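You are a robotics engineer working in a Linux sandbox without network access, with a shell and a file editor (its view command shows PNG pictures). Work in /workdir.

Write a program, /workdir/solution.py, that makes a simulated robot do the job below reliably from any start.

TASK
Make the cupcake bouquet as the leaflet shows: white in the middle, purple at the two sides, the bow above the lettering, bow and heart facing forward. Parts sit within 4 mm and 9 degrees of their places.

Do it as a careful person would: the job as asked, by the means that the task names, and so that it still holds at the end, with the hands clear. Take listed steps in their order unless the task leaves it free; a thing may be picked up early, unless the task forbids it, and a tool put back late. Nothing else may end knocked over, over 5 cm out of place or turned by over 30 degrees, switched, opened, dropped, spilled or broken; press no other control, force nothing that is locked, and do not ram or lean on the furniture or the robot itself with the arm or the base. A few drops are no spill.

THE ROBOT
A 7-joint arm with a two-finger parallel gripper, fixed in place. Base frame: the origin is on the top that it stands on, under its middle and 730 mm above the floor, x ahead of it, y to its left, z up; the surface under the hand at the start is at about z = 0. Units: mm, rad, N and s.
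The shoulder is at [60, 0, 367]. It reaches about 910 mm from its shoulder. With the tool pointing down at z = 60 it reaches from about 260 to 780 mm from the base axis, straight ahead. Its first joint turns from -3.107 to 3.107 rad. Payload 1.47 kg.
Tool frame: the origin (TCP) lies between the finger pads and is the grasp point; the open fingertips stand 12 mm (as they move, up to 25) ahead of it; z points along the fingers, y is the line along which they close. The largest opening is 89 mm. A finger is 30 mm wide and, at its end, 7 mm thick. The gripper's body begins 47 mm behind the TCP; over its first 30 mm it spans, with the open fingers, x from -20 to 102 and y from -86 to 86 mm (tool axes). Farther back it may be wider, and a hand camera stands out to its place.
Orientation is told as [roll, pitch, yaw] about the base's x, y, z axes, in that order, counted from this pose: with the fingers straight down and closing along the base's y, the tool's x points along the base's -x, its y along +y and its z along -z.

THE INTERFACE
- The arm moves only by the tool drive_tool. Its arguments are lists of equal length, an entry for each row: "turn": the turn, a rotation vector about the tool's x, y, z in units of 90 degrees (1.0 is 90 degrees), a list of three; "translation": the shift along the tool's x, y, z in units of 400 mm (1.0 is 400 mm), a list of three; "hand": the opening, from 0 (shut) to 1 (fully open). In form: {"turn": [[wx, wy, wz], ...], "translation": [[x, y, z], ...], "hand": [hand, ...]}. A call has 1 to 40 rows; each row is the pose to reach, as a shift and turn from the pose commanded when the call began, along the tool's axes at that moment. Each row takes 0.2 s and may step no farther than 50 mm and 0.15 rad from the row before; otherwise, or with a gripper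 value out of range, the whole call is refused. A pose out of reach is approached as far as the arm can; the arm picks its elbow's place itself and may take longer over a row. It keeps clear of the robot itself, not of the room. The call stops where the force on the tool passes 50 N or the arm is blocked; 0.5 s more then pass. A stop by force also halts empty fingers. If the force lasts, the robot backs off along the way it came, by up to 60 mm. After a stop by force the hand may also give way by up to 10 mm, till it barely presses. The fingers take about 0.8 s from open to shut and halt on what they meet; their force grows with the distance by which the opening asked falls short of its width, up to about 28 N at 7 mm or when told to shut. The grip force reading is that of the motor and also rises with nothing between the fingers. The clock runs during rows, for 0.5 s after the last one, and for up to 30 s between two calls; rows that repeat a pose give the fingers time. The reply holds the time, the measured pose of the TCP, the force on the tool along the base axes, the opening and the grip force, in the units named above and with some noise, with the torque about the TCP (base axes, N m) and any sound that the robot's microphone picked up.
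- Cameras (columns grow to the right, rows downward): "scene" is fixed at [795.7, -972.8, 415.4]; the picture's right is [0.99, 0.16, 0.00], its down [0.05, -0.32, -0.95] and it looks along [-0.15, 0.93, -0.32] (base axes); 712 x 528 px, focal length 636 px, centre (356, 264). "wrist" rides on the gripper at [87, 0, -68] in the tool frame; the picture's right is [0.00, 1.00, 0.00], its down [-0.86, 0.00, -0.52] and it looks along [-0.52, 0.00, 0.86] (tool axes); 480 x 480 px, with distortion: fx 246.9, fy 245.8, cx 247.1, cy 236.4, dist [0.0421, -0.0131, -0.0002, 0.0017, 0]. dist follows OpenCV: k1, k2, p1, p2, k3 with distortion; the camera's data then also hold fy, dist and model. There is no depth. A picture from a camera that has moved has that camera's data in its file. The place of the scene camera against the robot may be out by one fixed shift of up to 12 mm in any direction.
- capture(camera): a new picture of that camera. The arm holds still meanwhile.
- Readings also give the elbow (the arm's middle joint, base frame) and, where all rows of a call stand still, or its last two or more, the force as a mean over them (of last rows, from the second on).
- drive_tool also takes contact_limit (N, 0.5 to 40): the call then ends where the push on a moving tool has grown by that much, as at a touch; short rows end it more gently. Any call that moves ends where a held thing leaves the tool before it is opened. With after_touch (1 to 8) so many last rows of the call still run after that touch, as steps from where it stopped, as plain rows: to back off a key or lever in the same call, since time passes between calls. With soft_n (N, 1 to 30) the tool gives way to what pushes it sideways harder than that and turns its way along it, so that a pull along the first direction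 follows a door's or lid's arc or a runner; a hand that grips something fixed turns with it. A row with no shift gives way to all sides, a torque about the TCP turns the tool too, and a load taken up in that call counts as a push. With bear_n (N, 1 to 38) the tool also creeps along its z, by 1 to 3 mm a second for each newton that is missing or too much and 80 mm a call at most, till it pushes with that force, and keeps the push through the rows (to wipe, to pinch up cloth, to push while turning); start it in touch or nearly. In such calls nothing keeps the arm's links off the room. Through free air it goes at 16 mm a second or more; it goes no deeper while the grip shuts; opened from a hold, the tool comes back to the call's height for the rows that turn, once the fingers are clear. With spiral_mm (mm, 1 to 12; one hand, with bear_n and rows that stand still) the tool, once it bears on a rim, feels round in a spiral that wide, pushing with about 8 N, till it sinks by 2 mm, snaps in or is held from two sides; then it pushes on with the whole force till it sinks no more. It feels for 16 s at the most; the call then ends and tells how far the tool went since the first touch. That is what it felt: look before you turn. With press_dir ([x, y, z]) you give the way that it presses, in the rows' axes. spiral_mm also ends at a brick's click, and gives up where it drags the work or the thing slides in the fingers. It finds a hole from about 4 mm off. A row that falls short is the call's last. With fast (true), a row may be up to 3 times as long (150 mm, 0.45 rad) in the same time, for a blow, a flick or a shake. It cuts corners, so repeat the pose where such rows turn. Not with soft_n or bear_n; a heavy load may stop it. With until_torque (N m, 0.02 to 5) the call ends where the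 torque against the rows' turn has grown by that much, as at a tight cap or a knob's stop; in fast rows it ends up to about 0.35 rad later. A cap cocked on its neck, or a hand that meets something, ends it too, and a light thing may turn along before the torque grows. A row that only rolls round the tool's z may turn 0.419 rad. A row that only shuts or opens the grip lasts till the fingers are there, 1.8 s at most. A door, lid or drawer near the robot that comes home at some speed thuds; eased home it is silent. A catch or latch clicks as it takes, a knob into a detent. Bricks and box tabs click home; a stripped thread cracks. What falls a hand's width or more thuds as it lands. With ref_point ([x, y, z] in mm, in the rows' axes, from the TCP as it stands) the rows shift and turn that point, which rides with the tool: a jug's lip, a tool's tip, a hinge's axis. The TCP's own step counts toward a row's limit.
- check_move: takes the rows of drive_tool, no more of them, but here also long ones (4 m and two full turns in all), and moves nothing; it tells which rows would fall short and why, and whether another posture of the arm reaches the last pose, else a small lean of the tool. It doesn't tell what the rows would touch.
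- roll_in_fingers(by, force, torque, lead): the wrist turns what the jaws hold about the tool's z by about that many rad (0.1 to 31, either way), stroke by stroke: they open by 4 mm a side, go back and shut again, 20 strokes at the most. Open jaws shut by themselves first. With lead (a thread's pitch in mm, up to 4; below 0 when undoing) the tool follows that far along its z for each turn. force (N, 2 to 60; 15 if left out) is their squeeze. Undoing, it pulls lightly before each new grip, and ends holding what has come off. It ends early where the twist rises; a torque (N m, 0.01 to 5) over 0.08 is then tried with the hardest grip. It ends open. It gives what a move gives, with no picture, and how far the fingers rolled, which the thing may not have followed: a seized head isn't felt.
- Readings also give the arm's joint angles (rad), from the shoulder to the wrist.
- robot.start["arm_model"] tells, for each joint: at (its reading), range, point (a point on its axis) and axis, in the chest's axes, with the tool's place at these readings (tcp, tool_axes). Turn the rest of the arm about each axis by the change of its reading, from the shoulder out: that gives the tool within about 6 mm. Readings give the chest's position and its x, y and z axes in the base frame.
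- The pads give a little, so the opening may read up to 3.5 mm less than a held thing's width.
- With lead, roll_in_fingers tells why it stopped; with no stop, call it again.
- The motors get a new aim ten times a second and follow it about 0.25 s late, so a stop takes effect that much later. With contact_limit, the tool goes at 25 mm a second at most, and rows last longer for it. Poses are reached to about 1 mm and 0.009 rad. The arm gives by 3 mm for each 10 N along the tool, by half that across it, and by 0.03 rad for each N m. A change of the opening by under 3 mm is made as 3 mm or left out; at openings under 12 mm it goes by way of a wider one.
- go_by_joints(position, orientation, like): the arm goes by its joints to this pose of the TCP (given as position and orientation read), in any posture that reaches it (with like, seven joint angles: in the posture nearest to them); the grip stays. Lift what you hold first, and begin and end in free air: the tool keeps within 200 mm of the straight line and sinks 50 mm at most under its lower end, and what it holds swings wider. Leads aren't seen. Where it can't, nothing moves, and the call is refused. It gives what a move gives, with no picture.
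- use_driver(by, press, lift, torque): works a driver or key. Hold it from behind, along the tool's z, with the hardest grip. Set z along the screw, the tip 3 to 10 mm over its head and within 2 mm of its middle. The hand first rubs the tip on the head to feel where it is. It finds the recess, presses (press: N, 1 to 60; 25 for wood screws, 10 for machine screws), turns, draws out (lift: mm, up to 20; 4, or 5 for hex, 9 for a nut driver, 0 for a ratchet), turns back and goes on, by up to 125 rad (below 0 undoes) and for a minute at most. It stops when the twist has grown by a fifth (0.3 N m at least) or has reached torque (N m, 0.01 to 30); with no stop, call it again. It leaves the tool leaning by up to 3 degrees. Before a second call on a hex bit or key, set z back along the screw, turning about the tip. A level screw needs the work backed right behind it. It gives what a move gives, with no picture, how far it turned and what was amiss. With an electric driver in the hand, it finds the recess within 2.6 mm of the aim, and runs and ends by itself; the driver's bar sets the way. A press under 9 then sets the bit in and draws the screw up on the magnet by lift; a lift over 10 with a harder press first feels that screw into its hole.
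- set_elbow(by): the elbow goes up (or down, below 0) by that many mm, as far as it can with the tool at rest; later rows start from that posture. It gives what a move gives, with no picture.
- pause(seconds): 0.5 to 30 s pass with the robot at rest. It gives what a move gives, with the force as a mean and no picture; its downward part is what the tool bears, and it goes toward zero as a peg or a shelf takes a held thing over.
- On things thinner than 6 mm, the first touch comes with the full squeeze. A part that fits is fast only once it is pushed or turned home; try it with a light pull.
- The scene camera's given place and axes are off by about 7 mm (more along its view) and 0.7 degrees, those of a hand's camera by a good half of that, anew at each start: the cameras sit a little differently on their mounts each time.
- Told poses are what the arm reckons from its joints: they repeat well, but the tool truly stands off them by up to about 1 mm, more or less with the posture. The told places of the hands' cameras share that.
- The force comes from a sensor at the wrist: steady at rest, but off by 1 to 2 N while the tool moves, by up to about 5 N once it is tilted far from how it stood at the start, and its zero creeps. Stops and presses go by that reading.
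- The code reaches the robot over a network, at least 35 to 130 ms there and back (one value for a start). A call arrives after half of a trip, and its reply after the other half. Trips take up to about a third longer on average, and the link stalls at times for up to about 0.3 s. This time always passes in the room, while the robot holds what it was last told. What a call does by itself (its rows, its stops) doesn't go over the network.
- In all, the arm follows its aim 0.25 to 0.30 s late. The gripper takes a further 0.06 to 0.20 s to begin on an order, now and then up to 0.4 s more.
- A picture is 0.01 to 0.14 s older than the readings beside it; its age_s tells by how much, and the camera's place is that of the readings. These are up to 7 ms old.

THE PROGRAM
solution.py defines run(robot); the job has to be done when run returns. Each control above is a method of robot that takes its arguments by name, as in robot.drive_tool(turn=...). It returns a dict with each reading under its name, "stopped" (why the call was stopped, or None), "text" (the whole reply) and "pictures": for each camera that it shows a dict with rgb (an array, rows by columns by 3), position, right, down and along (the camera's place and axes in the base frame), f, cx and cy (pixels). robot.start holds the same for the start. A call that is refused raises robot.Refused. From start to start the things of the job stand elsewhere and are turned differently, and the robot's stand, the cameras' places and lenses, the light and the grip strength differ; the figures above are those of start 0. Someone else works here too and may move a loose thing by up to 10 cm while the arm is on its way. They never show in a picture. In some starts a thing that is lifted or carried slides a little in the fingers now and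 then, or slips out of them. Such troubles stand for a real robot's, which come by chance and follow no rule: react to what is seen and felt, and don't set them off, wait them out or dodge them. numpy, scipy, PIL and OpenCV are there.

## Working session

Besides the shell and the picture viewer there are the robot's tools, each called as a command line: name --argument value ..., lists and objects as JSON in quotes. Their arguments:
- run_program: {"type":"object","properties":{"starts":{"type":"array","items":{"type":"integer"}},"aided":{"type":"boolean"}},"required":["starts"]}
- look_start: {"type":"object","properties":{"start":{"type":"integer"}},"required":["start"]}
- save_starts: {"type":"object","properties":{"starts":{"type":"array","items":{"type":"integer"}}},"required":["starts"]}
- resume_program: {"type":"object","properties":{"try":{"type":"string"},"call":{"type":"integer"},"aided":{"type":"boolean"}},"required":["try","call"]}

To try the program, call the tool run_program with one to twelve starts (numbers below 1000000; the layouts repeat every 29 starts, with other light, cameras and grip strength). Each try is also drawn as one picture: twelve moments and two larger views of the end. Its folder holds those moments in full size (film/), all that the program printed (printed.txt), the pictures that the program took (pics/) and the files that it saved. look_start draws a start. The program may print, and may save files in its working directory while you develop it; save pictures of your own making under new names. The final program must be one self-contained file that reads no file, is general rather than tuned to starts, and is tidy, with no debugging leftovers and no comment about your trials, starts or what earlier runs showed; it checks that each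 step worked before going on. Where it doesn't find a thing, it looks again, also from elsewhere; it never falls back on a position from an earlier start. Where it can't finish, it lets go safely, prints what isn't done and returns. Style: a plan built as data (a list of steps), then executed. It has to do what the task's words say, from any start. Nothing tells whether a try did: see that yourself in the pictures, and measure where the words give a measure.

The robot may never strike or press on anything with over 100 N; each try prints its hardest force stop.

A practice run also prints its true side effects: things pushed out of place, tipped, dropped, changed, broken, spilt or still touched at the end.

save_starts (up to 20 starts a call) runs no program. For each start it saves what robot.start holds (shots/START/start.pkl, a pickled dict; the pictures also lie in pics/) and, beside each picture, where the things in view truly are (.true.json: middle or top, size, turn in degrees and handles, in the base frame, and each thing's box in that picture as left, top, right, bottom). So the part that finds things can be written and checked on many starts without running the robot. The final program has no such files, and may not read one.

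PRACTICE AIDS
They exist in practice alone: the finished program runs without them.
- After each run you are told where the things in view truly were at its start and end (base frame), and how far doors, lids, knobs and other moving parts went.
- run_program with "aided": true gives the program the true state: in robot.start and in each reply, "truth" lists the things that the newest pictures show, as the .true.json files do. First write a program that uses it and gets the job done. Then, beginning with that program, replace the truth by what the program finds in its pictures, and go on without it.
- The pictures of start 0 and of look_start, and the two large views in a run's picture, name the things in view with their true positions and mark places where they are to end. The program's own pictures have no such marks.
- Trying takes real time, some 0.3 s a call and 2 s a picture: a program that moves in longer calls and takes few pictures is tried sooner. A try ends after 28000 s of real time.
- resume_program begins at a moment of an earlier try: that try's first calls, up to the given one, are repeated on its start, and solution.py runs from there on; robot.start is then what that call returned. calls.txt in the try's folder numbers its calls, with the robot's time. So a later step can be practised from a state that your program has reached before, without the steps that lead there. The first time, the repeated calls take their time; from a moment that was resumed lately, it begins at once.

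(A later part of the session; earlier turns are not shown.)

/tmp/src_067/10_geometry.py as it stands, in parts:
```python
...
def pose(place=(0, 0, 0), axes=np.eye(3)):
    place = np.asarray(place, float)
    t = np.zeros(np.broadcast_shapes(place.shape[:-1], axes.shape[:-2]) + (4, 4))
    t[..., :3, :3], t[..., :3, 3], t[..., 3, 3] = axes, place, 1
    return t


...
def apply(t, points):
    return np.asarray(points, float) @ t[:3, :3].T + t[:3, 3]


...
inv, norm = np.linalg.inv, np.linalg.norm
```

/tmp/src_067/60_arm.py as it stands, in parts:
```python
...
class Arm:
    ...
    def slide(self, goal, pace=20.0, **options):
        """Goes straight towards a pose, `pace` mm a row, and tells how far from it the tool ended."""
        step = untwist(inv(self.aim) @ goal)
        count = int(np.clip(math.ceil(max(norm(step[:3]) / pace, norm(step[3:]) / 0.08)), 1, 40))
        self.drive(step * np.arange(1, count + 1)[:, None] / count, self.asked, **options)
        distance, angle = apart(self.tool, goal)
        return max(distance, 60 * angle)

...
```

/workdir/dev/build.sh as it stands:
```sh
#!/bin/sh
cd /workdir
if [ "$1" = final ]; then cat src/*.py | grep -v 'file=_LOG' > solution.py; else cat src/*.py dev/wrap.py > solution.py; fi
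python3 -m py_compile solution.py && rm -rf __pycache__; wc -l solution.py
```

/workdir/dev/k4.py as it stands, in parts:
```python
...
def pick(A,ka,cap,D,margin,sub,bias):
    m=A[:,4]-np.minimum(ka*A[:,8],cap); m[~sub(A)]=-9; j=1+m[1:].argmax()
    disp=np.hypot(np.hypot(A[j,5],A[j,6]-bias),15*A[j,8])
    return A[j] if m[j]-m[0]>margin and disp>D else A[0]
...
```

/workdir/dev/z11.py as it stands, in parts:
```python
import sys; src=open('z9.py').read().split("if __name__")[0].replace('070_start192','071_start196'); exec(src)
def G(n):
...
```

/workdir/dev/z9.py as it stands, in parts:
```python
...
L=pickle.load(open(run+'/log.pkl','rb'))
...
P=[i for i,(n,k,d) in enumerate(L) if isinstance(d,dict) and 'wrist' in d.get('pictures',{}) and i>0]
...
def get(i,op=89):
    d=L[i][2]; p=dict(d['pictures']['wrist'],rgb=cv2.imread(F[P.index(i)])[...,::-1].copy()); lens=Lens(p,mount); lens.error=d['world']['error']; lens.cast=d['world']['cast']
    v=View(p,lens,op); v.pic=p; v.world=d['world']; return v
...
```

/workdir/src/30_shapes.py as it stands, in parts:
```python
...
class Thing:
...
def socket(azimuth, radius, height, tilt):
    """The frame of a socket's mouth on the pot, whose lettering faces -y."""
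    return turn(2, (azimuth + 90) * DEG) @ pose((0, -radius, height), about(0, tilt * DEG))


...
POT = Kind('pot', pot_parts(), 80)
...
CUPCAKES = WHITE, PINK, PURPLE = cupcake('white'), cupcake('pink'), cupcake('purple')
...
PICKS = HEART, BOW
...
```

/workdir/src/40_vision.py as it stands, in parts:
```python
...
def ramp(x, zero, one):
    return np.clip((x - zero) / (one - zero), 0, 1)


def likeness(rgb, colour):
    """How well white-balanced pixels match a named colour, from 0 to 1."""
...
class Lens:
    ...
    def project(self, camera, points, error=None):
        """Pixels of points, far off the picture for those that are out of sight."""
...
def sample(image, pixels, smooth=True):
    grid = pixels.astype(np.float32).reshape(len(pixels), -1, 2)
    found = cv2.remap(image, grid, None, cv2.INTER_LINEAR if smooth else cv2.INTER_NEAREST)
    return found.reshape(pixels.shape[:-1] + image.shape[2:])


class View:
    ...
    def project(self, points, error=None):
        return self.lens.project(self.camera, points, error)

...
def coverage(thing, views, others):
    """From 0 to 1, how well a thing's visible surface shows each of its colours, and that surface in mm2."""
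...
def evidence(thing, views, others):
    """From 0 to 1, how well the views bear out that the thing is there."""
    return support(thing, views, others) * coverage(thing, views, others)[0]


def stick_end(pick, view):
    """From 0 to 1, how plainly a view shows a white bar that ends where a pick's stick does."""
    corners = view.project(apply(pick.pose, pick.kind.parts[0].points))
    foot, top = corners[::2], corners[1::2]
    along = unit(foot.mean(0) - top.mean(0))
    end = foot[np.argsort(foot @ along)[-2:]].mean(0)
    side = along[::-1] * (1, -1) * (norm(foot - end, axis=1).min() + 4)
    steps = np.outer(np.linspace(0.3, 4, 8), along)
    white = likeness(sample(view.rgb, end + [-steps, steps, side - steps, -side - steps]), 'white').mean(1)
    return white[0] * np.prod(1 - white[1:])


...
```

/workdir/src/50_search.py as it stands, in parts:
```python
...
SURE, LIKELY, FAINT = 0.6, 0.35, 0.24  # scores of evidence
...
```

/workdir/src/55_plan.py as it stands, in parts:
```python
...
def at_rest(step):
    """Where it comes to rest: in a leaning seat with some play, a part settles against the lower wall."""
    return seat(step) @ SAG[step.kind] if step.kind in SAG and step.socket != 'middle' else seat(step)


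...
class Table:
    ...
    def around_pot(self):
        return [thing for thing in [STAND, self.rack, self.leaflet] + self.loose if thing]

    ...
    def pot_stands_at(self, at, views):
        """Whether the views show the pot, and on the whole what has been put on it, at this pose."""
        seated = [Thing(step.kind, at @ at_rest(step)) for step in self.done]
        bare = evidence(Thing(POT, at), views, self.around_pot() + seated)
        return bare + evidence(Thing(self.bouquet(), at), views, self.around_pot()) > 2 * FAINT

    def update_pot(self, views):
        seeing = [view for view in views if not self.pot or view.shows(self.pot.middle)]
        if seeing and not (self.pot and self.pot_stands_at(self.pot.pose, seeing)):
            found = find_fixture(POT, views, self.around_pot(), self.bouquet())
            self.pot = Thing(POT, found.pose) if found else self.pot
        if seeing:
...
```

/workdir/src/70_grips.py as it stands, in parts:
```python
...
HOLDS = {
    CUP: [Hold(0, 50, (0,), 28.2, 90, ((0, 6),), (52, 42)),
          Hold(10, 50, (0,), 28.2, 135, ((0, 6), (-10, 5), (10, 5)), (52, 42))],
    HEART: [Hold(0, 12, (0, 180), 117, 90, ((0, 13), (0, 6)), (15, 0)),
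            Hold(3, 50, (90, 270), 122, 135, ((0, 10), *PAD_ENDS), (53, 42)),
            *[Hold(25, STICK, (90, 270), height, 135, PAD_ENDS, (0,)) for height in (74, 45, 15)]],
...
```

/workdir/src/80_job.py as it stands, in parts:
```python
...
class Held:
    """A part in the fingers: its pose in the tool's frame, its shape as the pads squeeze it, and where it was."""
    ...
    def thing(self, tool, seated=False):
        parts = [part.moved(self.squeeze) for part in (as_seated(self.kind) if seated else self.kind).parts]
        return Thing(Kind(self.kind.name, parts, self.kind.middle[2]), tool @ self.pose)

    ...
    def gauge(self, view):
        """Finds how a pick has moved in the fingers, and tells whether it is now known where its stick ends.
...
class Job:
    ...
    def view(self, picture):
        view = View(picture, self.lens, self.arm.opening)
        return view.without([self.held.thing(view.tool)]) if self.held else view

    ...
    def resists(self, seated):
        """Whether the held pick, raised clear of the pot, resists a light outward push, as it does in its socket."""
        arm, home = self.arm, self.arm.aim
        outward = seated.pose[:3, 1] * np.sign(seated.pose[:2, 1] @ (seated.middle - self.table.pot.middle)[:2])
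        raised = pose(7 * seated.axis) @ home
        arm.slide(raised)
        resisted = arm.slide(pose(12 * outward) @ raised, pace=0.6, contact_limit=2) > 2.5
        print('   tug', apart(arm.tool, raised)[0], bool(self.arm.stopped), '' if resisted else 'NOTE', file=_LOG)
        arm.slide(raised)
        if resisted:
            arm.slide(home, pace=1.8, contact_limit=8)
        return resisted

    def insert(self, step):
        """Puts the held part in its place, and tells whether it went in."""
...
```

```bash
cd /workdir && cat > /tmp/e1.py <<'EOF'
import sys; sys.path.insert(0,'dev'); import ed
ed.sub('src/55_plan.py','''        """Whether the views show the pot, and on the whole what has been put on it, at this pose."""
        seated = [Thing(step.kind, at @ at_rest(step)) for step in self.done]
        bare = evidence(Thing(POT, at), views, self.around_pot() + seated)
        return bare + evidence(Thing(self.bouquet(), at), views, self.around_pot()) > 2 * FAINT
''','''        """Whether the views show the pot, and on the whole what has been put on it, at this pose.

        Once the cupcakes hide it, the pattern of their colours may stand for it.
        """
        bouquet, others = Thing(self.bouquet(), at), self.around_pot()
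        seated = [Thing(step.kind, at @ at_rest(step)) for step in self.done]
        bare, whole = evidence(Thing(POT, at), views, others + seated), evidence(bouquet, views, others)
        hidden = sum(thing.kind in CUPCAKES for thing in seated) > 5
        return bare + whole > 2 * FAINT or hidden and whole > 0.2 and coverage(bouquet, views, others)[0] > 0.8
''')
ed.sub('src/40_vision.py','''    white = likeness(sample(view.rgb, end + [-steps, steps, side - steps, -side - steps]), 'white').mean(1)
    return white[0] * np.prod(1 - white[1:])
''','''    spine = view.project(apply(pick.pose, np.outer(np.linspace(4, 30, 8), Z))) - end
    white = likeness(sample(view.rgb, end + [spine, -steps, steps, side - steps, -side - steps]), 'white').mean(1)
    return white[:2].min() * np.prod(1 - white[2:])
''')
ed.sub('src/80_job.py','''        """Whether the held pick, raised clear of the pot, resists a light outward push, as it does in its socket."""
        arm, home = self.arm, self.arm.aim
        outward = seated.pose[:3, 1] * np.sign(seated.pose[:2, 1] @ (seated.middle - self.table.pot.middle)[:2])
        raised = pose(7 * seated.axis) @ home
        arm.slide(raised)
        resisted = arm.slide(pose(12 * outward) @ raised, pace=0.6, contact_limit=2) > 2.5
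''','''        """Whether the held pick, raised clear of the pot, resists a light push by a pad, as it does in its socket."""
        arm, home = self.arm, self.arm.aim
        outward = home[:3, 1] * math.copysign(1, home[:2, 1] @ (seated.middle - self.table.pot.middle)[:2])
        raised = pose(7 * seated.axis) @ home
        arm.slide(raised)
        resisted = arm.slide(pose(7 * outward) @ raised, pace=0.6, contact_limit=2) > 2.5
''')
EOF
python3 /tmp/e1.py && dev/build.sh && grep -h "tug" runs/069*/dev.txt runs/070*/dev.txt runs/071*/dev.txt; grep -h "gauge" runs/069*/dev.txt runs/070*/dev.txt runs/071*/dev.txt | grep -v "/" | cut -c1-150; ls dev; cat dev/z9.py | head -40
```

```text
2078 solution.py
   tug 1.1376548985971229 True 
   tug 1.894999404245528 True 
   tug 11.67216532587895 False NOTE
   tug 12.287396692456625 False NOTE
   tug 0.9812159019553024 True 
   tug 11.505670622626033 False NOTE
   tug 11.309573271018671 False NOTE
   tug 9.15361670607885 True 
   gauge 0.52 0.95 [20.75 -1.03  2.57] [-0.72 -0.36  0.64] NOTE
   gauge 0.62 0.92 [-0.66  0.2  -1.27] [-1.31  0.15 -1.27] 
c32 p6 gauge_pick [] -> None (0.1s)
   gauge 0.61 0.12 [-1.4   0.29 -1.25] [-1.36  0.19 -1.25] 
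   gauge 0.88 0.03 [-5.35 -2.18 -4.06] [-0.65 -0.36 -4.22] NOTE
c152 p60 gauge_pick [] -> None (0.0s)
   gauge 0.89 0.04 [ 0.34 -1.87  0.47] [-0.25  0.17  0.45] 
c222 p82 gauge_pick [] -> None (0.0s)
   gauge 0.78 0.95 [1.52 6.02 5.36] [-0.34  1.47  5.21] NOTE
   gauge 0.59 0.91 [ 0.76  0.31 -0.59] [ 0.19  0.89 -0.59] 
   gauge 0.45 0.00 [18.1   2.37  1.25] [ 0.3   1.61 -0.08] NOTE
   gauge 0.48 0.12 [ 2.01 -1.23 -0.96] [ 0.12 -1.79 -0.97] NOTE
c123 p34 gauge_pick [] -> None (0.2s)
   gauge 0.60 0.90 [-0.21 -1.15  0.32] [0.32 0.4  0.3 ] 
   gauge 0.59 0.93 [ 18.45 -19.35   4.21] [0.58 0.28 1.24] NOTE
b1.py
b2.py
b3.py
b4.py
b5.py
b6.py
base0.py
brief.sh
build.sh
c1.py
c2.py
c3.py
c4.py
calls.py
cam0.py
d1.py
e1.py
e2.py
e3.py
e4.py
e5.py
ed.py
env.py
f1.py
f2.py
f3.py
g1.py
g2.py
g3.py
h1.py
h2.py
h3.py
h4.py
h5.py
h6.py
h7.py
h8.py
k.py
k1.py
k2.py
k3.py
k4.py
k5.py
k6.py
k7.py
k8.py
kin0.py
load.py
log.sh
m1.py
m2.py
m3.py
mkr.py
mkr2.py
mkx.py
mky.py
mkz.sh
mont.py
p1.py
p2.py
r1.py
r2.py
r3.py
r4.py
r5.py
rec.py
rs.sh
s1.py
s2.py
s3.py
s4.py
sheet.py
show.sh
snip_drag.py
snip_drag2.py
snip_lost.py
snip_slide.py
sum.sh
t1.py
t2.py
tr.py
w1.py
w2.py
w3.py
w4.py
w5.py
w6.py
w7.py
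w8.py
world0.py
wrap.py
x1.py
x2.py
x3.py
x4.py
x5.py
x6.py
x7.py
x8.py
x_squeeze.py
y1.py
y2.py
y3.py
y4.py
y5.py
y6.py
z1.py
z10.py
z11.py
z2.py
z3.py
z4.py
z5.py
z6.py
z7.py
z8.py
z9.py
from env import *
run='/workdir/runs/070_start192'
L=pickle.load(open(run+'/log.pkl','rb'))
F=sorted(glob.glob(run+'/pics/*_wrist.png'),key=lambda f:int(os.path.basename(f).split('_')[0]))
P=[i for i,(n,k,d) in enumerate(L) if isinstance(d,dict) and 'wrist' in d.get('pictures',{}) and i>0]
F=F[len(F)-len(P):]; mount=inv(tool_of(L[1][2]))@camera_pose(L[2][2]['pictures']['wrist'])
def get(i,op=89):
    d=L[i][2]; p=dict(d['pictures']['wrist'],rgb=cv2.imread(F[P.index(i)])[...,::-1].copy()); lens=Lens(p,mount); lens.error=d['world']['error']; lens.cast=d['world']['cast']
    v=View(p,lens,op); v.pic=p; v.world=d['world']; return v
if __name__=='__main__':
  ims=[]
  for a,b in((3,10),(20,26),(27,51),(52,76),(77,101)):
    V=[get(i) for i in P if a<=i<=b]; T=table_of(V[0].world); T.loose=[]; kn=T.things(); true=np.array([260.6,-490.3,7])
    t0=time.time(); C=[at[:2,3] for at in candidates(BOW,V,kn,6)]
    print(a,len(V),[int(norm(c-true[:2])) for c in C],end=' ')
    t,s=settle(BOW,true,V,kn); print('settle',t and t.middle,round(s,2),'found',[x.middle for x in find_parts(BOW,1,V,kn)],round(time.time()-t0))
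    if len(V)==3: ims+=[draw(v,[t] if t else [],true,70,2.7,kn,edges=False,gain=1) for v in V]
  sheet(ims,3,'/tmp/m.png',1,['']*6)
```

```bash
cd /workdir/dev && cat > z12.py <<'EOF'
import sys
for run_ in ('069_start189','070_start192','071_start196'):
    src=open('z9.py').read().split("if __name__")[0].replace('070_start192',run_); exec(src)
    def G(n):
        i=P[n]; return get(i,[d['opening'] for nm,k,d in L[:i] if isinstance(d,dict) and 'opening' in d][-1])
    out=[]
    for n in range(len(P)):
        w=L[P[n]][2]['world']
        if w.get('held'):
            v=G(n); kind={k.name:k for k in PICKS}.get(w['held'][0])
            if kind: out.append(f"{n}:{stick_end(Thing(kind,v.tool@w['held'][1]),v):.2f}")
    print(run_,' '.join(out))
EOF
python3 z12.py
```

```text
Traceback (most recent call last):
  File "/workdir/dev/z12.py", line 8, in <module>
    w=L[P[n]][2]['world']
      ~~~~~~~~~~^^^^^^^^^
KeyError: 'world'
```

```bash
cd /workdir/dev && sed -i "s/w=L\[P\[n\]\]\[2\]\['world'\]/w=L[P[n]][2].get('world',{})/" z12.py && python3 z12.py
```

```text
069_start189 3:0.94 4:0.00 5:0.00 6:0.65 7:0.08 8:0.13 9:0.17 10:0.08 11:0.00 15:0.82 16:0.00 17:0.00 18:0.00 19:0.00 20:0.00 21:0.00 22:0.00
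070_start192 58:0.00 59:0.00 60:0.00 61:0.00 62:0.00 63:0.00 64:0.00 65:0.00 66:0.00 67:0.00 68:0.00 69:0.00 70:0.00 71:0.00 72:0.31 73:0.18 74:0.27 75:0.00 76:0.27 77:0.17 78:0.10 79:0.01 80:0.44 81:0.70 82:0.00 83:0.00 84:0.00 85:0.68 86:0.00
071_start196 9:0.00 18:0.00 19:0.02 25:0.00 26:0.70 27:0.71 28:0.77 29:0.00 30:0.00 31:0.00 32:0.00 33:0.00 34:0.00 35:0.88 36:0.88 37:0.86 38:0.00 39:0.00 40:0.00 41:0.00 42:0.00 43:0.00 44:0.00 45:0.00 46:0.00 47:0.00 48:0.00
```

```bash
cd /workdir && python3 - <<'EOF'
import sys; sys.path.insert(0,'dev'); import ed
ed.sub('src/40_vision.py','''    return white[:2].min() * np.prod(1 - white[2:])''','''    return ramp(white[0], 0.3, 0.65) * white[1] * np.prod(1 - white[2:])''')
EOF
dev/build.sh; cd dev; cat > z13.py <<'EOF'
import sys
for run_,ns,hi in (('069_start189',(3,4,5,6,7,15,16),0),('071_start196',(25,26,27,28,29,33,34,35,36,37,38,39),1)):
    src=open('z9.py').read().split("if __name__")[0].replace('070_start192',run_); exec(src)
    def G(n):
        i=P[n]; return get(i,[d['opening'] for nm,k,d in L[:i] if isinstance(d,dict) and 'opening' in d][-1])
    for n in ns:
        w=L[P[n]][2].get('world',{})
        kind={k.name:k for k in PICKS}.get(w['held'][0])
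        h=Held(Thing(kind,np.eye(4)),HOLDS[kind][hi],w['held'][1],12); v=G(n); ok=h.gauge(v)
        print(run_,n,ok,np.round((inv(w['held'][1])@h.pose)[:3,3],1),round(stick_end(Thing(kind,v.tool@h.pose),v),2))
EOF
python3 z13.py
```

```text
2078 solution.py
069_start189 3 True [0. 0. 0.] 0.94
069_start189 4 True [20.8 -1.   2.5] 0.95
069_start189 5 True [20.8 -1.   2.6] 0.95
069_start189 6 True [0. 0. 0.] 0.65
069_start189 7 True [0. 0. 0.] 0.08
069_start189 15 True [-0.  0.  0.] 0.82
069_start189 16 True [0. 0. 0.] 0.0
071_start196 25 True [-0. -0.  0.] 0.0
071_start196 26 True [-0. -0.  0.] 0.7
071_start196 27 True [-0. -0.  0.] 0.71
071_start196 28 True [-0. -0.  0.] 0.77
071_start196 29 False [ 6.6 -2.  -1.7] 0.0
071_start196 33 False [18.1  2.4  1.2] 0.0
071_start196 34 False [ 2.  -1.2 -1. ] 0.0
071_start196 35 True [-0.  0.  0.] 0.88
071_start196 36 True [-0.  0.  0.] 0.88
071_start196 37 True [-0.  0.  0.] 0.86
071_start196 38 False [ 2.7 -2.8 -1. ] 0.0
071_start196 39 True [8.5 0.4 0.6] 0.93
```

run_program --starts '[199,200,201,202,203,205,207,209,213,214,217,223]'

```text
start 199: the program ran to its end; ended at 759 s after 486 calls; force stops 0; side effects: none; picture: runs/072_start199/film.png
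truly, at the start (base frame, mm): bouquet pot middle [297.0, -334.0, 59.0], turned -179.0 degrees; green stem cup middle [284.0, 151.0, 27.0], turned -6.0 degrees; green stem cup middle [196.0, 68.0, 19.0], turned 2.0 degrees; green stem cup middle [396.0, 27.0, 29.0], turned -79.0 degrees; green stem cup middle [110.0, -159.0, 19.0], turned 45.0 degrees; green stem cup middle [194.0, -172.0, 19.0], turned -3.0 degrees; green stem cup middle [458.0, -253.0, 19.0], turned 76.0 degrees; green stem cup middle [409.0, -42.0, 29.0], turned -79.0 degrees; white rose cupcake middle [208.0, -537.0, 28.0], turned 169.0 degrees; purple rose cupcake middle [384.0, -603.0, 24.0], turned -96.0 degrees; pink rose cupcake middle [221.0, -469.0, 28.0], turned -97.0 degrees; pink rose cupcake middle [217.0, -730.0, 26.0], turned 79.0 degrees; purple rose cupcake middle [383.0, -520.0, 24.0], turned -90.0 degrees; pink rose cupcake middle [194.0, -606.0, 28.0], turned 44.0 degrees; pink rose cupcake middle [280.0, -552.0, 28.0], turned 91.0 degrees; pink bow pick middle [383.0, 96.0, 55.0], turned -79.0 degrees
truly, at the end (base frame, mm): bouquet pot middle [297.0, -334.0, 59.0], turned -179.0 degrees; green stem cup middle [329.0, -279.0, 99.0], turned -144.0 degrees; green stem cup middle [263.0, -280.0, 99.0], turned 67.0 degrees; green stem cup middle [331.0, -394.0, 99.0], turned -25.0 degrees; green stem cup middle [297.0, -337.0, 117.0], turned -83.0 degrees; green stem cup middle [363.0, -336.0, 99.0], turned -80.0 degrees; green stem cup middle [231.0, -338.0, 99.0], turned 49.0 degrees; green stem cup middle [265.0, -395.0, 99.0], turned -78.0 degrees; white rose cupcake middle [208.0, -537.0, 28.0], turned 169.0 degrees; purple rose cupcake middle [217.0, -339.0, 124.0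], turned -89.0 degrees; pink rose cupcake middle [218.0, -471.0, 28.0], turned 11.0 degrees; pink rose cupcake middle [217.0, -730.0, 26.0], turned 79.0 degrees; purple rose cupcake middle [376.0, -336.0, 124.0], turned -47.0 degrees; pink rose cupcake middle [194.0, -606.0, 28.0], turned 44.0 degrees; pink rose cupcake middle [280.0, -552.0, 28.0], turned 91.0 degrees; pink bow pick middle [383.0, 96.0, 55.0], turned -79.0 degrees
Stopped because the pink cupcake cannot be set down. Not done: pink cupcake (back left), pink cupcake (back right), pink cupcake (front left), pink cupcake (front right), white cupcake (middle), heart (back), bow (front).

start 200: the program ran to its end; ended at 853 s after 588 calls; force stops 0; side effects: none; picture: runs/072_start200/film.png
truly, at the start (base frame, mm): bouquet pot middle [330.0, 131.0, 59.0], turned -39.0 degrees; green stem cup middle [554.0, 430.0, 19.0], turned -167.0 degrees; green stem cup middle [662.0, 304.0, 29.0], turned -152.0 degrees; green stem cup middle [696.0, 239.0, 29.0], turned -152.0 degrees; green stem cup middle [464.0, 318.0, 19.0], turned -33.0 degrees; green stem cup middle [508.0, 123.0, 19.0], turned 42.0 degrees; green stem cup middle [572.0, 173.0, 29.0], turned -152.0 degrees; green stem cup middle [634.0, 206.0, 29.0], turned -152.0 degrees; white rose cupcake middle [227.0, -123.0, 28.0], turned 137.0 degrees; purple rose cupcake middle [212.0, -269.0, 28.0], turned 172.0 degrees; pink rose cupcake middle [275.0, -72.0, 28.0], turned -129.0 degrees; pink rose cupcake middle [131.0, -225.0, 28.0], turned -82.0 degrees; purple rose cupcake middle [402.0, -27.0, 24.0], turned 89.0 degrees; pink rose cupcake middle [179.0, -174.0, 28.0], turned 12.0 degrees; pink rose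 cupcake middle [385.0, -137.0, 26.0], turned 169.0 degrees; pink bow pick middle [758.0, 271.0, 55.0], turned -152.0 degrees
truly, at the end (base frame, mm): bouquet pot middle [262.0, 139.0, 59.0], turned -39.0 degrees; green stem cup middle [316.0, 99.0, 99.0], turned 51.0 degrees; green stem cup middle [202.0, 117.0, 99.0], turned 139.0 degrees; green stem cup middle [254.0, 76.0, 99.0], turned -24.0 degrees; green stem cup middle [326.0, 165.0, 99.0], turned 34.0 degrees; green stem cup middle [213.0, 183.0, 99.0], turned 90.0 degrees; green stem cup middle [275.0, 207.0, 99.0], turned -38.0 degrees; green stem cup middle [265.0, 141.0, 117.0], turned -99.0 degrees; white rose cupcake middle [265.0, 142.0, 145.0], turned -155.0 degrees; purple rose cupcake middle [202.0, 191.0, 124.0], turned -59.0 degrees; pink rose cupcake middle [189.0, 112.0, 124.0], turned -60.0 degrees; pink rose cupcake middle [339.0, 170.0, 124.0], turned 109.0 degrees; purple rose cupcake middle [326.0, 91.0, 124.0], turned 145.0 degrees; pink rose cupcake middle [252.0, 62.0, 124.0], turned 101.0 degrees; pink rose cupcake middle [277.0, 220.0, 124.0], turned -9.0 degrees; pink bow pick middle [203.0, 66.0, 112.0], turned -40.0 degrees

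start 201: the program ran to its end; ended at 172 s after 78 calls; force stops 0; side effects: none; picture: runs/072_start201/film.png
truly, at the start (base frame, mm): bouquet pot middle [455.0, -124.0, 59.0], turned 148.0 degrees; green stem cup middle [169.0, -4.0, 19.0], turned -71.0 degrees; green stem cup middle [297.0, 215.0, 29.0], turned -58.0 degrees; green stem cup middle [360.0, 254.0, 29.0], turned -58.0 degrees; green stem cup middle [248.0, 44.0, 19.0], turned 40.0 degrees; green stem cup middle [333.0, 4.0, 19.0], turned -37.0 degrees; green stem cup middle [492.0, 142.0, 15.0], turned -157.0 degrees; green stem cup middle [397.0, 195.0, 29.0], turned -58.0 degrees; white rose cupcake middle [595.0, -325.0, 28.0], turned -131.0 degrees; purple rose cupcake middle [697.0, -316.0, 28.0], turned -84.0 degrees; pink rose cupcake middle [543.0, -279.0, 28.0], turned -37.0 degrees; pink rose cupcake middle [701.0, -417.0, 28.0], turned 10.0 degrees; purple rose cupcake middle [663.0, -140.0, 24.0], turned 128.0 degrees; pink rose cupcake middle [648.0, -371.0, 28.0], turned 104.0 degrees; pink rose cupcake middle [763.0, -177.0, 24.0], turned 27.0 degrees; pink bow pick middle [323.0, 314.0, 55.0], turned -58.0 degrees
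truly, at the end (base frame, mm): bouquet pot middle [455.0, -124.0, 59.0], turned 148.0 degrees; green stem cup middle [169.0, -4.0, 19.0], turned -71.0 degrees; green stem cup middle [297.0, 215.0, 29.0], turned -58.0 degrees; green stem cup middle [360.0, 254.0, 29.0], turned -58.0 degrees; green stem cup middle [248.0, 44.0, 19.0], turned 40.0 degrees; green stem cup middle [333.0, 4.0, 19.0], turned -37.0 degrees; green stem cup middle [492.0, 142.0, 15.0], turned -157.0 degrees; green stem cup middle [397.0, 195.0, 29.0], turned -58.0 degrees; white rose cupcake middle [595.0, -325.0, 28.0], turned -131.0 degrees; purple rose cupcake middle [697.0, -316.0, 28.0], turned -84.0 degrees; pink rose cupcake middle [543.0, -279.0, 28.0], turned -37.0 degrees; pink rose cupcake middle [701.0, -417.0, 28.0], turned 10.0 degrees; purple rose cupcake middle [663.0, -140.0, 24.0], turned 128.0 degrees; pink rose cupcake middle [648.0, -371.0, 28.0], turned 104.0 degrees; pink rose cupcake middle [763.0, -177.0, 24.0], turned 27.0 degrees; pink bow pick middle [323.0, 314.0, 55.0], turned -58.0 degrees
Stopped because the pot was not found. Not done: stem cup (right), stem cup (back right), stem cup (back left), stem cup (left), stem cup (front left), stem cup (front right), stem cup (middle), purple cupcake (left), purple cupcake (right), pink cupcake (back left), pink cupcake (back right), pink cupcake (front left), pink cupcake (front right), white cupcake (middle), heart (back), bow (front).

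start 202: the program ran to its end; ended at 797 s after 589 calls; force stops 0; side effects: none; picture: runs/072_start202/film.png
truly, at the start (base frame, mm): bouquet pot middle [440.0, 197.0, 59.0], turned -1.0 degrees; green stem cup middle [321.0, 643.0, 27.0], turned 22.0 degrees; green stem cup middle [116.0, 371.0, 19.0], turned 173.0 degrees; green stem cup middle [390.0, 530.0, 29.0], turned -82.0 degrees; green stem cup middle [326.0, 451.0, 29.0], turned -82.0 degrees; green stem cup middle [201.0, 214.0, 19.0], turned -147.0 degrees; green stem cup middle [409.0, 392.0, 29.0], turned -82.0 degrees; green stem cup middle [400.0, 461.0, 29.0], turned -82.0 degrees; white rose cupcake middle [181.0, -57.0, 28.0], turned -169.0 degrees; purple rose cupcake middle [499.0, -147.0, 24.0], turned 149.0 degrees; pink rose cupcake middle [168.0, 12.0, 28.0], turned -75.0 degrees; pink rose cupcake middle [208.0, -194.0, 28.0], turned -28.0 degrees; purple rose cupcake middle [441.0, 43.0, 24.0], turned -48.0 degrees; pink rose cupcake middle [194.0, -125.0, 28.0], turned 66.0 degrees; pink rose cupcake middle [266.0, -86.0, 28.0], turned 178.0 degrees; pink bow pick middle [381.0, 600.0, 55.0], turned -82.0 degrees
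truly, at the end (base frame, mm): bouquet pot middle [440.0, 197.0, 59.0], turned -1.0 degrees; green stem cup middle [472.0, 142.0, 99.0], turned -154.0 degrees; green stem cup middle [374.0, 201.0, 99.0], turned 152.0 degrees; green stem cup middle [406.0, 143.0, 99.0], turned -36.0 degrees; green stem cup middle [475.0, 257.0, 99.0], turned -157.0 degrees; green stem cup middle [441.0, 200.0, 117.0], turned -173.0 degrees; green stem cup middle [507.0, 198.0, 99.0], turned -127.0 degrees; green stem cup middle [409.0, 258.0, 99.0], turned -136.0 degrees; white rose cupcake middle [442.0, 200.0, 145.0], turned -121.0 degrees; purple rose cupcake middle [520.0, 198.0, 124.0], turned -166.0 degrees; pink rose cupcake middle [479.0, 130.0, 124.0], turned -167.0 degrees; pink rose cupcake middle [402.0, 270.0, 124.0], turned 87.0 degrees; purple rose cupcake middle [360.0, 201.0, 124.0], turned 82.0 degrees; pink rose cupcake middle [399.0, 132.0, 124.0], turned 147.0 degrees; pink rose cupcake middle [483.0, 268.0, 124.0], turned -177.0 degrees; pink bow pick middle [438.0, 103.0, 112.0], turned -2.0 degrees

start 203: the program ran to its end; ended at 805 s after 575 calls; force stops 0; side effects: none; picture: runs/072_start203/film.png
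truly, at the start (base frame, mm): bouquet pot middle [533.0, -34.0, 59.0], turned -42.0 degrees; green stem cup middle [156.0, 225.0, 27.0], turned -65.0 degrees; green stem cup middle [195.0, 69.0, 19.0], turned 160.0 degrees; green stem cup middle [329.0, 173.0, 29.0], turned -45.0 degrees; green stem cup middle [264.0, 7.0, 19.0], turned 113.0 degrees; green stem cup middle [355.0, -27.0, 15.0], turned 151.0 degrees; green stem cup middle [601.0, 147.0, 19.0], turned 73.0 degrees; green stem cup middle [378.0, 124.0, 29.0], turned -45.0 degrees; white rose cupcake middle [616.0, -304.0, 28.0], turned -149.0 degrees; purple rose cupcake middle [760.0, -113.0, 24.0], turned 64.0 degrees; pink rose cupcake middle [580.0, -243.0, 28.0], turned -55.0 degrees; pink rose cupcake middle [792.0, -420.0, 26.0], turned -169.0 degrees; purple rose cupcake middle [650.0, -174.0, 28.0], turned 1.0 degrees; pink rose cupcake middle [652.0, -364.0, 28.0], turned 86.0 degrees; pink rose cupcake middle [680.0, -266.0, 28.0], turned 133.0 degrees; pink bow pick middle [279.0, 223.0, 55.0], turned -45.0 degrees
truly, at the end (base frame, mm): bouquet pot middle [533.0, -34.0, 59.0], turned -42.0 degrees; green stem cup middle [486.0, 13.0, 99.0], turned -138.0 degrees; green stem cup middle [535.0, -32.0, 117.0], turned 134.0 degrees; green stem cup middle [472.0, -52.0, 99.0], turned 109.0 degrees; green stem cup middle [549.0, 33.0, 99.0], turned 50.0 degrees; green stem cup middle [522.0, -97.0, 99.0], turned 129.0 degrees; green stem cup middle [585.0, -76.0, 99.0], turned 47.0 degrees; green stem cup middle [599.0, -11.0, 99.0], turned -113.0 degrees; white rose cupcake middle [536.0, -31.0, 145.0], turned -142.0 degrees; purple rose cupcake middle [595.0, -86.0, 124.0], turned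 54.0 degrees; pink rose cupcake middle [611.0, -7.0, 124.0], turned 5.0 degrees; pink rose cupcake middle [519.0, -110.0, 124.0], turned -66.0 degrees; purple rose cupcake middle [477.0, 22.0, 124.0], turned 73.0 degrees; pink rose cupcake middle [552.0, 47.0, 124.0], turned 151.0 degrees; pink rose cupcake middle [459.0, -57.0, 124.0], turned 69.0 degrees; pink bow pick middle [470.0, -103.0, 112.0], turned -42.0 degrees

start 205: the program ran to its end; ended at 767 s after 548 calls; force stops 0; side effects: none; picture: runs/072_start205/film.png
truly, at the start (base frame, mm): bouquet pot middle [382.0, -235.0, 59.0], turned 3.0 degrees; green stem cup middle [830.0, -281.0, 27.0], turned -180.0 degrees; green stem cup middle [720.0, -234.0, 20.0], turned -59.0 degrees; green stem cup middle [562.0, -514.0, 19.0], turned -9.0 degrees; green stem cup middle [637.0, -256.0, 29.0], turned 174.0 degrees; green stem cup middle [536.0, -207.0, 19.0], turned -38.0 degrees; green stem cup middle [560.0, -322.0, 29.0], turned 174.0 degrees; green stem cup middle [569.0, -435.0, 19.0], turned 156.0 degrees; white rose cupcake middle [125.0, -209.0, 28.0], turned 112.0 degrees; purple rose cupcake middle [28.0, -427.0, 24.0], turned -106.0 degrees; pink rose cupcake middle [190.0, -183.0, 28.0], turned -154.0 degrees; pink rose cupcake middle [-5.0, -262.0, 28.0], turned -107.0 degrees; purple rose cupcake middle [218.0, -251.0, 28.0], turned -60.0 degrees; pink rose cupcake middle [60.0, -236.0, 28.0], turned -13.0 degrees; pink rose cupcake middle [153.0, -278.0, 28.0], turned 34.0 degrees; pink bow pick middle [769.0, -344.0, 55.0], turned 174.0 degrees
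truly, at the end (base frame, mm): bouquet pot middle [382.0, -235.0, 59.0], turned 3.0 degrees; green stem cup middle [382.0, -232.0, 117.0], turned 65.0 degrees; green stem cup middle [418.0, -288.0, 99.0], turned 84.0 degrees; green stem cup middle [351.0, -291.0, 99.0], turned -37.0 degrees; green stem cup middle [346.0, -176.0, 99.0], turned 161.0 degrees; green stem cup middle [448.0, -228.0, 99.0], turned -30.0 degrees; green stem cup middle [412.0, -173.0, 99.0], turned -155.0 degrees; green stem cup middle [316.0, -235.0, 99.0], turned -171.0 degrees; white rose cupcake middle [382.0, -233.0, 145.0], turned 126.0 degrees; purple rose cupcake middle [302.0, -236.0, 124.0], turned -45.0 degrees; pink rose cupcake middle [425.0, -299.0, 124.0], turned -15.0 degrees; pink rose cupcake middle [338.0, -164.0, 124.0], turned 7.0 degrees; purple rose cupcake middle [462.0, -228.0, 124.0], turned -16.0 degrees; pink rose cupcake middle [345.0, -303.0, 124.0], turned 100.0 degrees; pink rose cupcake middle [419.0, -160.0, 124.0], turned 77.0 degrees; pink bow pick middle [386.0, -329.0, 112.0], turned 3.0 degrees

start 207: the program ran to its end; ended at 858 s after 634 calls; force stops 0; side effects: none; picture: runs/072_start207/film.png
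truly, at the start (base frame, mm): bouquet pot middle [317.0, 241.0, 59.0], turned -79.0 degrees; green stem cup middle [158.0, 710.0, 27.0], turned 109.0 degrees; green stem cup middle [109.0, 639.0, 20.0], turned -135.0 degrees; green stem cup middle [196.0, 551.0, 29.0], turned -105.0 degrees; green stem cup middle [91.0, 546.0, 27.0], turned -34.0 degrees; green stem cup middle [160.0, 274.0, 19.0], turned 88.0 degrees; green stem cup middle [321.0, 385.0, 19.0], turned 178.0 degrees; green stem cup middle [349.0, 466.0, 19.0], turned -129.0 degrees; purple rose cupcake middle [267.0, -73.0, 28.0], turned -130.0 degrees; pink rose cupcake middle [66.0, 247.0, 24.0], turned 154.0 degrees; purple rose cupcake middle [261.0, 66.0, 28.0], turned 11.0 degrees; pink rose cupcake middle [264.0, -4.0, 28.0], turned 105.0 degrees; pink bow pick middle [214.0, 619.0, 55.0], turned -105.0 degrees; red heart pick middle [234.0, 691.0, 76.0], turned -105.0 degrees; stem board middle [161.0, 560.0, 15.0], turned -105.0 degrees
truly, at the end (base frame, mm): bouquet pot middle [317.0, 241.0, 59.0], turned -79.0 degrees; green stem cup middle [308.0, 306.0, 99.0], turned 90.0 degrees; green stem cup middle [320.0, 241.0, 117.0], turned 28.0 degrees; green stem cup middle [383.0, 219.0, 99.0], turned -95.0 degrees; green stem cup middle [258.0, 263.0, 99.0], turned -86.0 degrees; green stem cup middle [371.0, 284.0, 99.0], turned 123.0 degrees; green stem cup middle [270.0, 198.0, 99.0], turned 27.0 degrees; green stem cup middle [333.0, 176.0, 99.0], turned -175.0 degrees; white rose cupcake middle [320.0, 242.0, 145.0], turned -170.0 degrees; purple rose cupcake middle [306.0, 319.0, 124.0], turned -52.0 degrees; pink rose cupcake middle [396.0, 215.0, 124.0], turned 103.0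 degrees; pink rose cupcake middle [382.0, 293.0, 124.0], turned -44.0 degrees; purple rose cupcake middle [335.0, 162.0, 124.0], turned 18.0 degrees; pink rose cupcake middle [259.0, 189.0, 124.0], turned 160.0 degrees; pink rose cupcake middle [245.0, 269.0, 124.0], turned 170.0 degrees; pink bow pick middle [225.0, 223.0, 112.0], turned -79.0 degrees

start 209: the program ran to its end; ended at 726 s after 532 calls; force stops 0; side effects: none; picture: runs/072_start209/film.png
truly, at the start (base frame, mm): bouquet pot middle [463.0, -109.0, 59.0], turned -120.0 degrees; green stem cup middle [576.0, 279.0, 19.0], turned 52.0 degrees; green stem cup middle [406.0, 211.0, 19.0], turned -82.0 degrees; green stem cup middle [694.0, 162.0, 27.0], turned -31.0 degrees; green stem cup middle [604.0, 104.0, 29.0], turned -136.0 degrees; green stem cup middle [555.0, 55.0, 29.0], turned -136.0 degrees; green stem cup middle [606.0, 2.0, 29.0], turned -136.0 degrees; green stem cup middle [699.0, 16.0, 16.0], turned -149.0 degrees; white rose cupcake middle [165.0, -195.0, 28.0], turned 131.0 degrees; purple rose cupcake middle [306.0, -371.0, 24.0], turned -61.0 degrees; pink rose cupcake middle [217.0, -149.0, 28.0], turned -135.0 degrees; pink rose cupcake middle [59.0, -287.0, 28.0], turned -88.0 degrees; purple rose cupcake middle [295.0, -225.0, 28.0], turned 87.0 degrees; pink rose cupcake middle [112.0, -241.0, 28.0], turned 6.0 degrees; pink rose cupcake middle [213.0, -251.0, 28.0], turned 53.0 degrees; pink bow pick middle [756.0, 149.0, 55.0], turned -136.0 degrees
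truly, at the end (base frame, mm): bouquet pot middle [463.0, -109.0, 59.0], turned -120.0 degrees; green stem cup middle [432.0, -168.0, 99.0], turned -73.0 degrees; green stem cup middle [433.0, -53.0, 99.0], turned -144.0 degrees; green stem cup middle [466.0, -111.0, 117.0], turned 30.0 degrees; green stem cup middle [499.0, -168.0, 99.0], turned -154.0 degrees; green stem cup middle [500.0, -53.0, 99.0], turned -166.0 degrees; green stem cup middle [532.0, -111.0, 99.0], turned 164.0 degrees; green stem cup middle [400.0, -110.0, 99.0], turned -16.0 degrees; white rose cupcake middle [466.0, -111.0, 145.0], turned 176.0 degrees; purple rose cupcake middle [507.0, -42.0, 124.0], turned 26.0 degrees; pink rose cupcake middle [386.0, -110.0, 124.0], turned -179.0 degrees; pink rose cupcake middle [505.0, -181.0, 124.0], turned 40.0 degrees; purple rose cupcake middle [426.0, -179.0, 124.0], turned 91.0 degrees; pink rose cupcake middle [426.0, -41.0, 124.0], turned 137.0 degrees; pink rose cupcake middle [546.0, -111.0, 124.0], turned 44.0 degrees; pink bow pick middle [383.0, -61.0, 112.0], turned -120.0 degrees

start 213: the program ran to its end; ended at 674 s after 493 calls; force stops 0; side effects: none; picture: runs/072_start213/film.png
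truly, at the start (base frame, mm): bouquet pot middle [466.0, -189.0, 59.0], turned 176.0 degrees; green stem cup middle [701.0, -86.0, 19.0], turned 19.0 degrees; green stem cup middle [740.0, -181.0, 29.0], turned -180.0 degrees; green stem cup middle [740.0, -255.0, 29.0], turned -180.0 degrees; green stem cup middle [670.0, -181.0, 29.0], turned -180.0 degrees; green stem cup middle [600.0, -181.0, 29.0], turned -180.0 degrees; green stem cup middle [600.0, -255.0, 29.0], turned -180.0 degrees; green stem cup middle [559.0, -353.0, 19.0], turned 117.0 degrees; white rose cupcake middle [194.0, -248.0, 28.0], turned 63.0 degrees; purple rose cupcake middle [98.0, -283.0, 28.0], turned 110.0 degrees; pink rose cupcake middle [376.0, -43.0, 24.0], turned 7.0 degrees; pink rose cupcake middle [69.0, -185.0, 28.0], turned -156.0 degrees; purple rose cupcake middle [222.0, -346.0, 28.0], turned -109.0 degrees; pink rose cupcake middle [131.0, -217.0, 28.0], turned -62.0 degrees; pink rose cupcake middle [160.0, -314.0, 28.0], turned -15.0 degrees; pink bow pick middle [810.0, -255.0, 55.0], turned -180.0 degrees
truly, at the end (base frame, mm): bouquet pot middle [466.0, -190.0, 59.0], turned 176.0 degrees; green stem cup middle [532.0, -197.0, 99.0], turned 45.0 degrees; green stem cup middle [436.0, -133.0, 99.0], turned 83.0 degrees; green stem cup middle [466.0, -193.0, 117.0], turned -94.0 degrees; green stem cup middle [503.0, -138.0, 99.0], turned 164.0 degrees; green stem cup middle [429.0, -248.0, 99.0], turned 143.0 degrees; green stem cup middle [400.0, -188.0, 99.0], turned -150.0 degrees; green stem cup middle [495.0, -252.0, 99.0], turned 148.0 degrees; white rose cupcake middle [467.0, -193.0, 145.0], turned 86.0 degrees; purple rose cupcake middle [386.0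, -187.0, 124.0], turned 165.0 degrees; pink rose cupcake middle [421.0, -259.0, 124.0], turned -14.0 degrees; pink rose cupcake middle [431.0, -121.0, 124.0], turned -103.0 degrees; purple rose cupcake middle [545.0, -198.0, 124.0], turned -101.0 degrees; pink rose cupcake middle [510.0, -126.0, 124.0], turned -31.0 degrees; pink rose cupcake middle [501.0, -265.0, 124.0], turned 87.0 degrees; pink bow pick middle [472.0, -96.0, 112.0], turned 176.0 degrees

start 214: the program ran to its end; ended at 930 s after 665 calls; force stops 0; side effects: none; picture: runs/072_start214/film.png
truly, at the start (base frame, mm): bouquet pot middle [442.0, -74.0, 59.0], turned -135.0 degrees; green stem cup middle [726.0, 307.0, 15.0], turned 149.0 degrees; green stem cup middle [475.0, 322.0, 19.0], turned 139.0 degrees; green stem cup middle [721.0, 113.0, 29.0], turned -133.0 degrees; green stem cup middle [396.0, 229.0, 19.0], turned -72.0 degrees; green stem cup middle [265.0, 89.0, 19.0], turned -51.0 degrees; green stem cup middle [638.0, -21.0, 20.0], turned 138.0 degrees; green stem cup middle [645.0, 111.0, 24.0], turned 20.0 degrees; white rose cupcake middle [175.0, -172.0, 28.0], turned 148.0 degrees; purple rose cupcake middle [230.0, -316.0, 26.0], turned -115.0 degrees; pink rose cupcake middle [211.0, -112.0, 28.0], turned -118.0 degrees; pink rose cupcake middle [101.0, -291.0, 28.0], turned -71.0 degrees; purple rose cupcake middle [292.0, -127.0, 28.0], turned -23.0 degrees; pink rose cupcake middle [138.0, -232.0, 28.0], turned 23.0 degrees; pink rose cupcake middle [417.0, -243.0, 24.0], turned -7.0 degrees; pink bow pick middle [769.0, 164.0, 55.0], turned -133.0 degrees
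truly, at the end (base frame, mm): bouquet pot middle [442.0, -75.0, 59.0], turned -135.0 degrees; green stem cup middle [427.0, -13.0, 99.0], turned -162.0 degrees; green stem cup middle [445.0, -77.0, 117.0], turned 76.0 degrees; green stem cup middle [462.0, -141.0, 99.0], turned -149.0 degrees; green stem cup middle [398.0, -124.0, 99.0], turned -112.0 degrees; green stem cup middle [509.0, -94.0, 99.0], turned -18.0 degrees; green stem cup middle [491.0, -29.0, 99.0], turned -93.0 degrees; green stem cup middle [381.0, -60.0, 99.0], turned 86.0 degrees; white rose cupcake middle [445.0, -78.0, 145.0], turned 116.0 degrees; purple rose cupcake middle [500.0, -19.0, 124.0], turned -73.0 degrees; pink rose cupcake middle [368.0, -57.0, 125.0], turned -71.0 degrees; pink rose cupcake middle [466.0, -153.0, 124.0], turned 26.0 degrees; purple rose cupcake middle [389.0, -133.0, 124.0], turned 40.0 degrees; pink rose cupcake middle [423.0, 0.0, 124.0], turned 117.0 degrees; pink rose cupcake middle [522.0, -98.0, 124.0], turned 71.0 degrees; pink bow pick middle [329.0, 11.0, 6.0], turned -39.0 degrees
Stopped because the arm has no clear way. Not done: bow (front).

start 217: the program ran to its end; ended at 774 s after 555 calls; force stops 0; side effects: none; picture: runs/072_start217/film.png
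truly, at the start (base frame, mm): bouquet pot middle [405.0, -31.0, 59.0], turned -135.0 degrees; green stem cup middle [595.0, 361.0, 19.0], turned 149.0 degrees; green stem cup middle [678.0, 137.0, 29.0], turned -112.0 degrees; green stem cup middle [747.0, 110.0, 29.0], turned -112.0 degrees; green stem cup middle [652.0, 73.0, 29.0], turned -112.0 degrees; green stem cup middle [626.0, 8.0, 29.0], turned -112.0 degrees; green stem cup middle [662.0, -53.0, 15.0], turned -1.0 degrees; green stem cup middle [721.0, 45.0, 29.0], turned -112.0 degrees; white rose cupcake middle [209.0, -167.0, 28.0], turned 131.0 degrees; purple rose cupcake middle [273.0, -365.0, 24.0], turned 43.0 degrees; pink rose cupcake middle [261.0, -120.0, 28.0], turned -135.0 degrees; pink rose cupcake middle [104.0, -259.0, 28.0], turned -88.0 degrees; purple rose cupcake middle [493.0, -139.0, 24.0], turned -149.0 degrees; pink rose cupcake middle [156.0, -213.0, 28.0], turned 6.0 degrees; pink rose cupcake middle [287.0, -203.0, 28.0], turned 145.0 degrees; pink bow pick middle [773.0, 175.0, 55.0], turned -112.0 degrees
truly, at the end (base frame, mm): bouquet pot middle [405.0, -31.0, 59.0], turned -135.0 degrees; green stem cup middle [425.0, -97.0, 99.0], turned 118.0 degrees; green stem cup middle [389.0, 30.0, 99.0], turned -56.0 degrees; green stem cup middle [407.0, -34.0, 117.0], turned -54.0 degrees; green stem cup middle [454.0, 14.0, 99.0], turned -102.0 degrees; green stem cup middle [360.0, -81.0, 99.0], turned -80.0 degrees; green stem cup middle [343.0, -17.0, 99.0], turned 55.0 degrees; green stem cup middle [471.0, -50.0, 99.0], turned -140.0 degrees; white rose cupcake middle [408.0, -34.0, 145.0], turned 114.0 degrees; purple rose cupcake middle [350.0, -90.0, 124.0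], turned 83.0 degrees; pink rose cupcake middle [329.0, -14.0, 124.0], turned -53.0 degrees; pink rose cupcake middle [428.0, -111.0, 124.0], turned 23.0 degrees; purple rose cupcake middle [464.0, 24.0, 124.0], turned -87.0 degrees; pink rose cupcake middle [386.0, 44.0, 124.0], turned 108.0 degrees; pink rose cupcake middle [484.0, -54.0, 124.0], turned -168.0 degrees; pink bow pick middle [338.0, 34.0, 112.0], turned -134.0 degrees

start 223: the program ran to its end; ended at 1144 s after 759 calls; force stops 0; side effects: cb cake6 on the floor; picture: runs/072_start223/film.png
truly, at the start (base frame, mm): bouquet pot middle [397.0, -415.0, 59.0], turned 174.0 degrees; green stem cup middle [706.0, -145.0, 19.0], turned 74.0 degrees; green stem cup middle [690.0, -281.0, 29.0], turned -180.0 degrees; green stem cup middle [690.0, -355.0, 29.0], turned -180.0 degrees; green stem cup middle [620.0, -281.0, 29.0], turned -180.0 degrees; green stem cup middle [550.0, -281.0, 29.0], turned -180.0 degrees; green stem cup middle [565.0, -448.0, 19.0], turned 165.0 degrees; green stem cup middle [590.0, -545.0, 19.0], turned 88.0 degrees; white rose cupcake middle [125.0, -267.0, 28.0], turned 98.0 degrees; purple rose cupcake middle [124.0, -494.0, 24.0], turned -72.0 degrees; pink rose cupcake middle [194.0, -257.0, 28.0], turned -168.0 degrees; pink rose cupcake middle [-50.0, -343.0, 27.0], turned 100.0 degrees; purple rose cupcake middle [204.0, -330.0, 28.0], turned -74.0 degrees; pink rose cupcake middle [55.0, -277.0, 28.0], turned -27.0 degrees; pink rose cupcake middle [221.0, -517.0, 24.0], turned 120.0 degrees; pink bow pick middle [760.0, -355.0, 55.0], turned -180.0 degrees
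truly, at the end (base frame, mm): bouquet pot middle [397.0, -415.0, 59.0], turned 174.0 degrees; green stem cup middle [436.0, -365.0, 99.0], turned 19.0 degrees; green stem cup middle [370.0, -358.0, 99.0], turned 116.0 degrees; green stem cup middle [397.0, -418.0, 117.0], turned 113.0 degrees; green stem cup middle [463.0, -426.0, 99.0], turned -155.0 degrees; green stem cup middle [330.0, -411.0, 99.0], turned 140.0 degrees; green stem cup middle [357.0, -472.0, 99.0], turned 155.0 degrees; green stem cup middle [423.0, -479.0, 99.0], turned 128.0 degrees; white rose cupcake middle [398.0, -419.0, 145.0], turned 107.0 degrees; purple rose cupcake middle [317.0, -410.0, 124.0], turned -69.0 degrees; pink rose cupcake middle [364.0, -345.0, 124.0], turned 169.0 degrees; pink rose cupcake middle [444.0, -354.0, 124.0], turned 159.0 degrees; purple rose cupcake middle [476.0, -428.0, 124.0], turned 87.0 degrees; pink rose cupcake middle [350.0, -483.0, 124.0], turned 84.0 degrees; pink bow pick middle [760.0, -355.0, 55.0], turned -180.0 degrees; red heart pick middle [835.0, -355.0, 76.0], turned -180.0 degrees
Stopped because no pink cupcake was found. Not done: pink cupcake (back left), heart (back), bow (front).
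```

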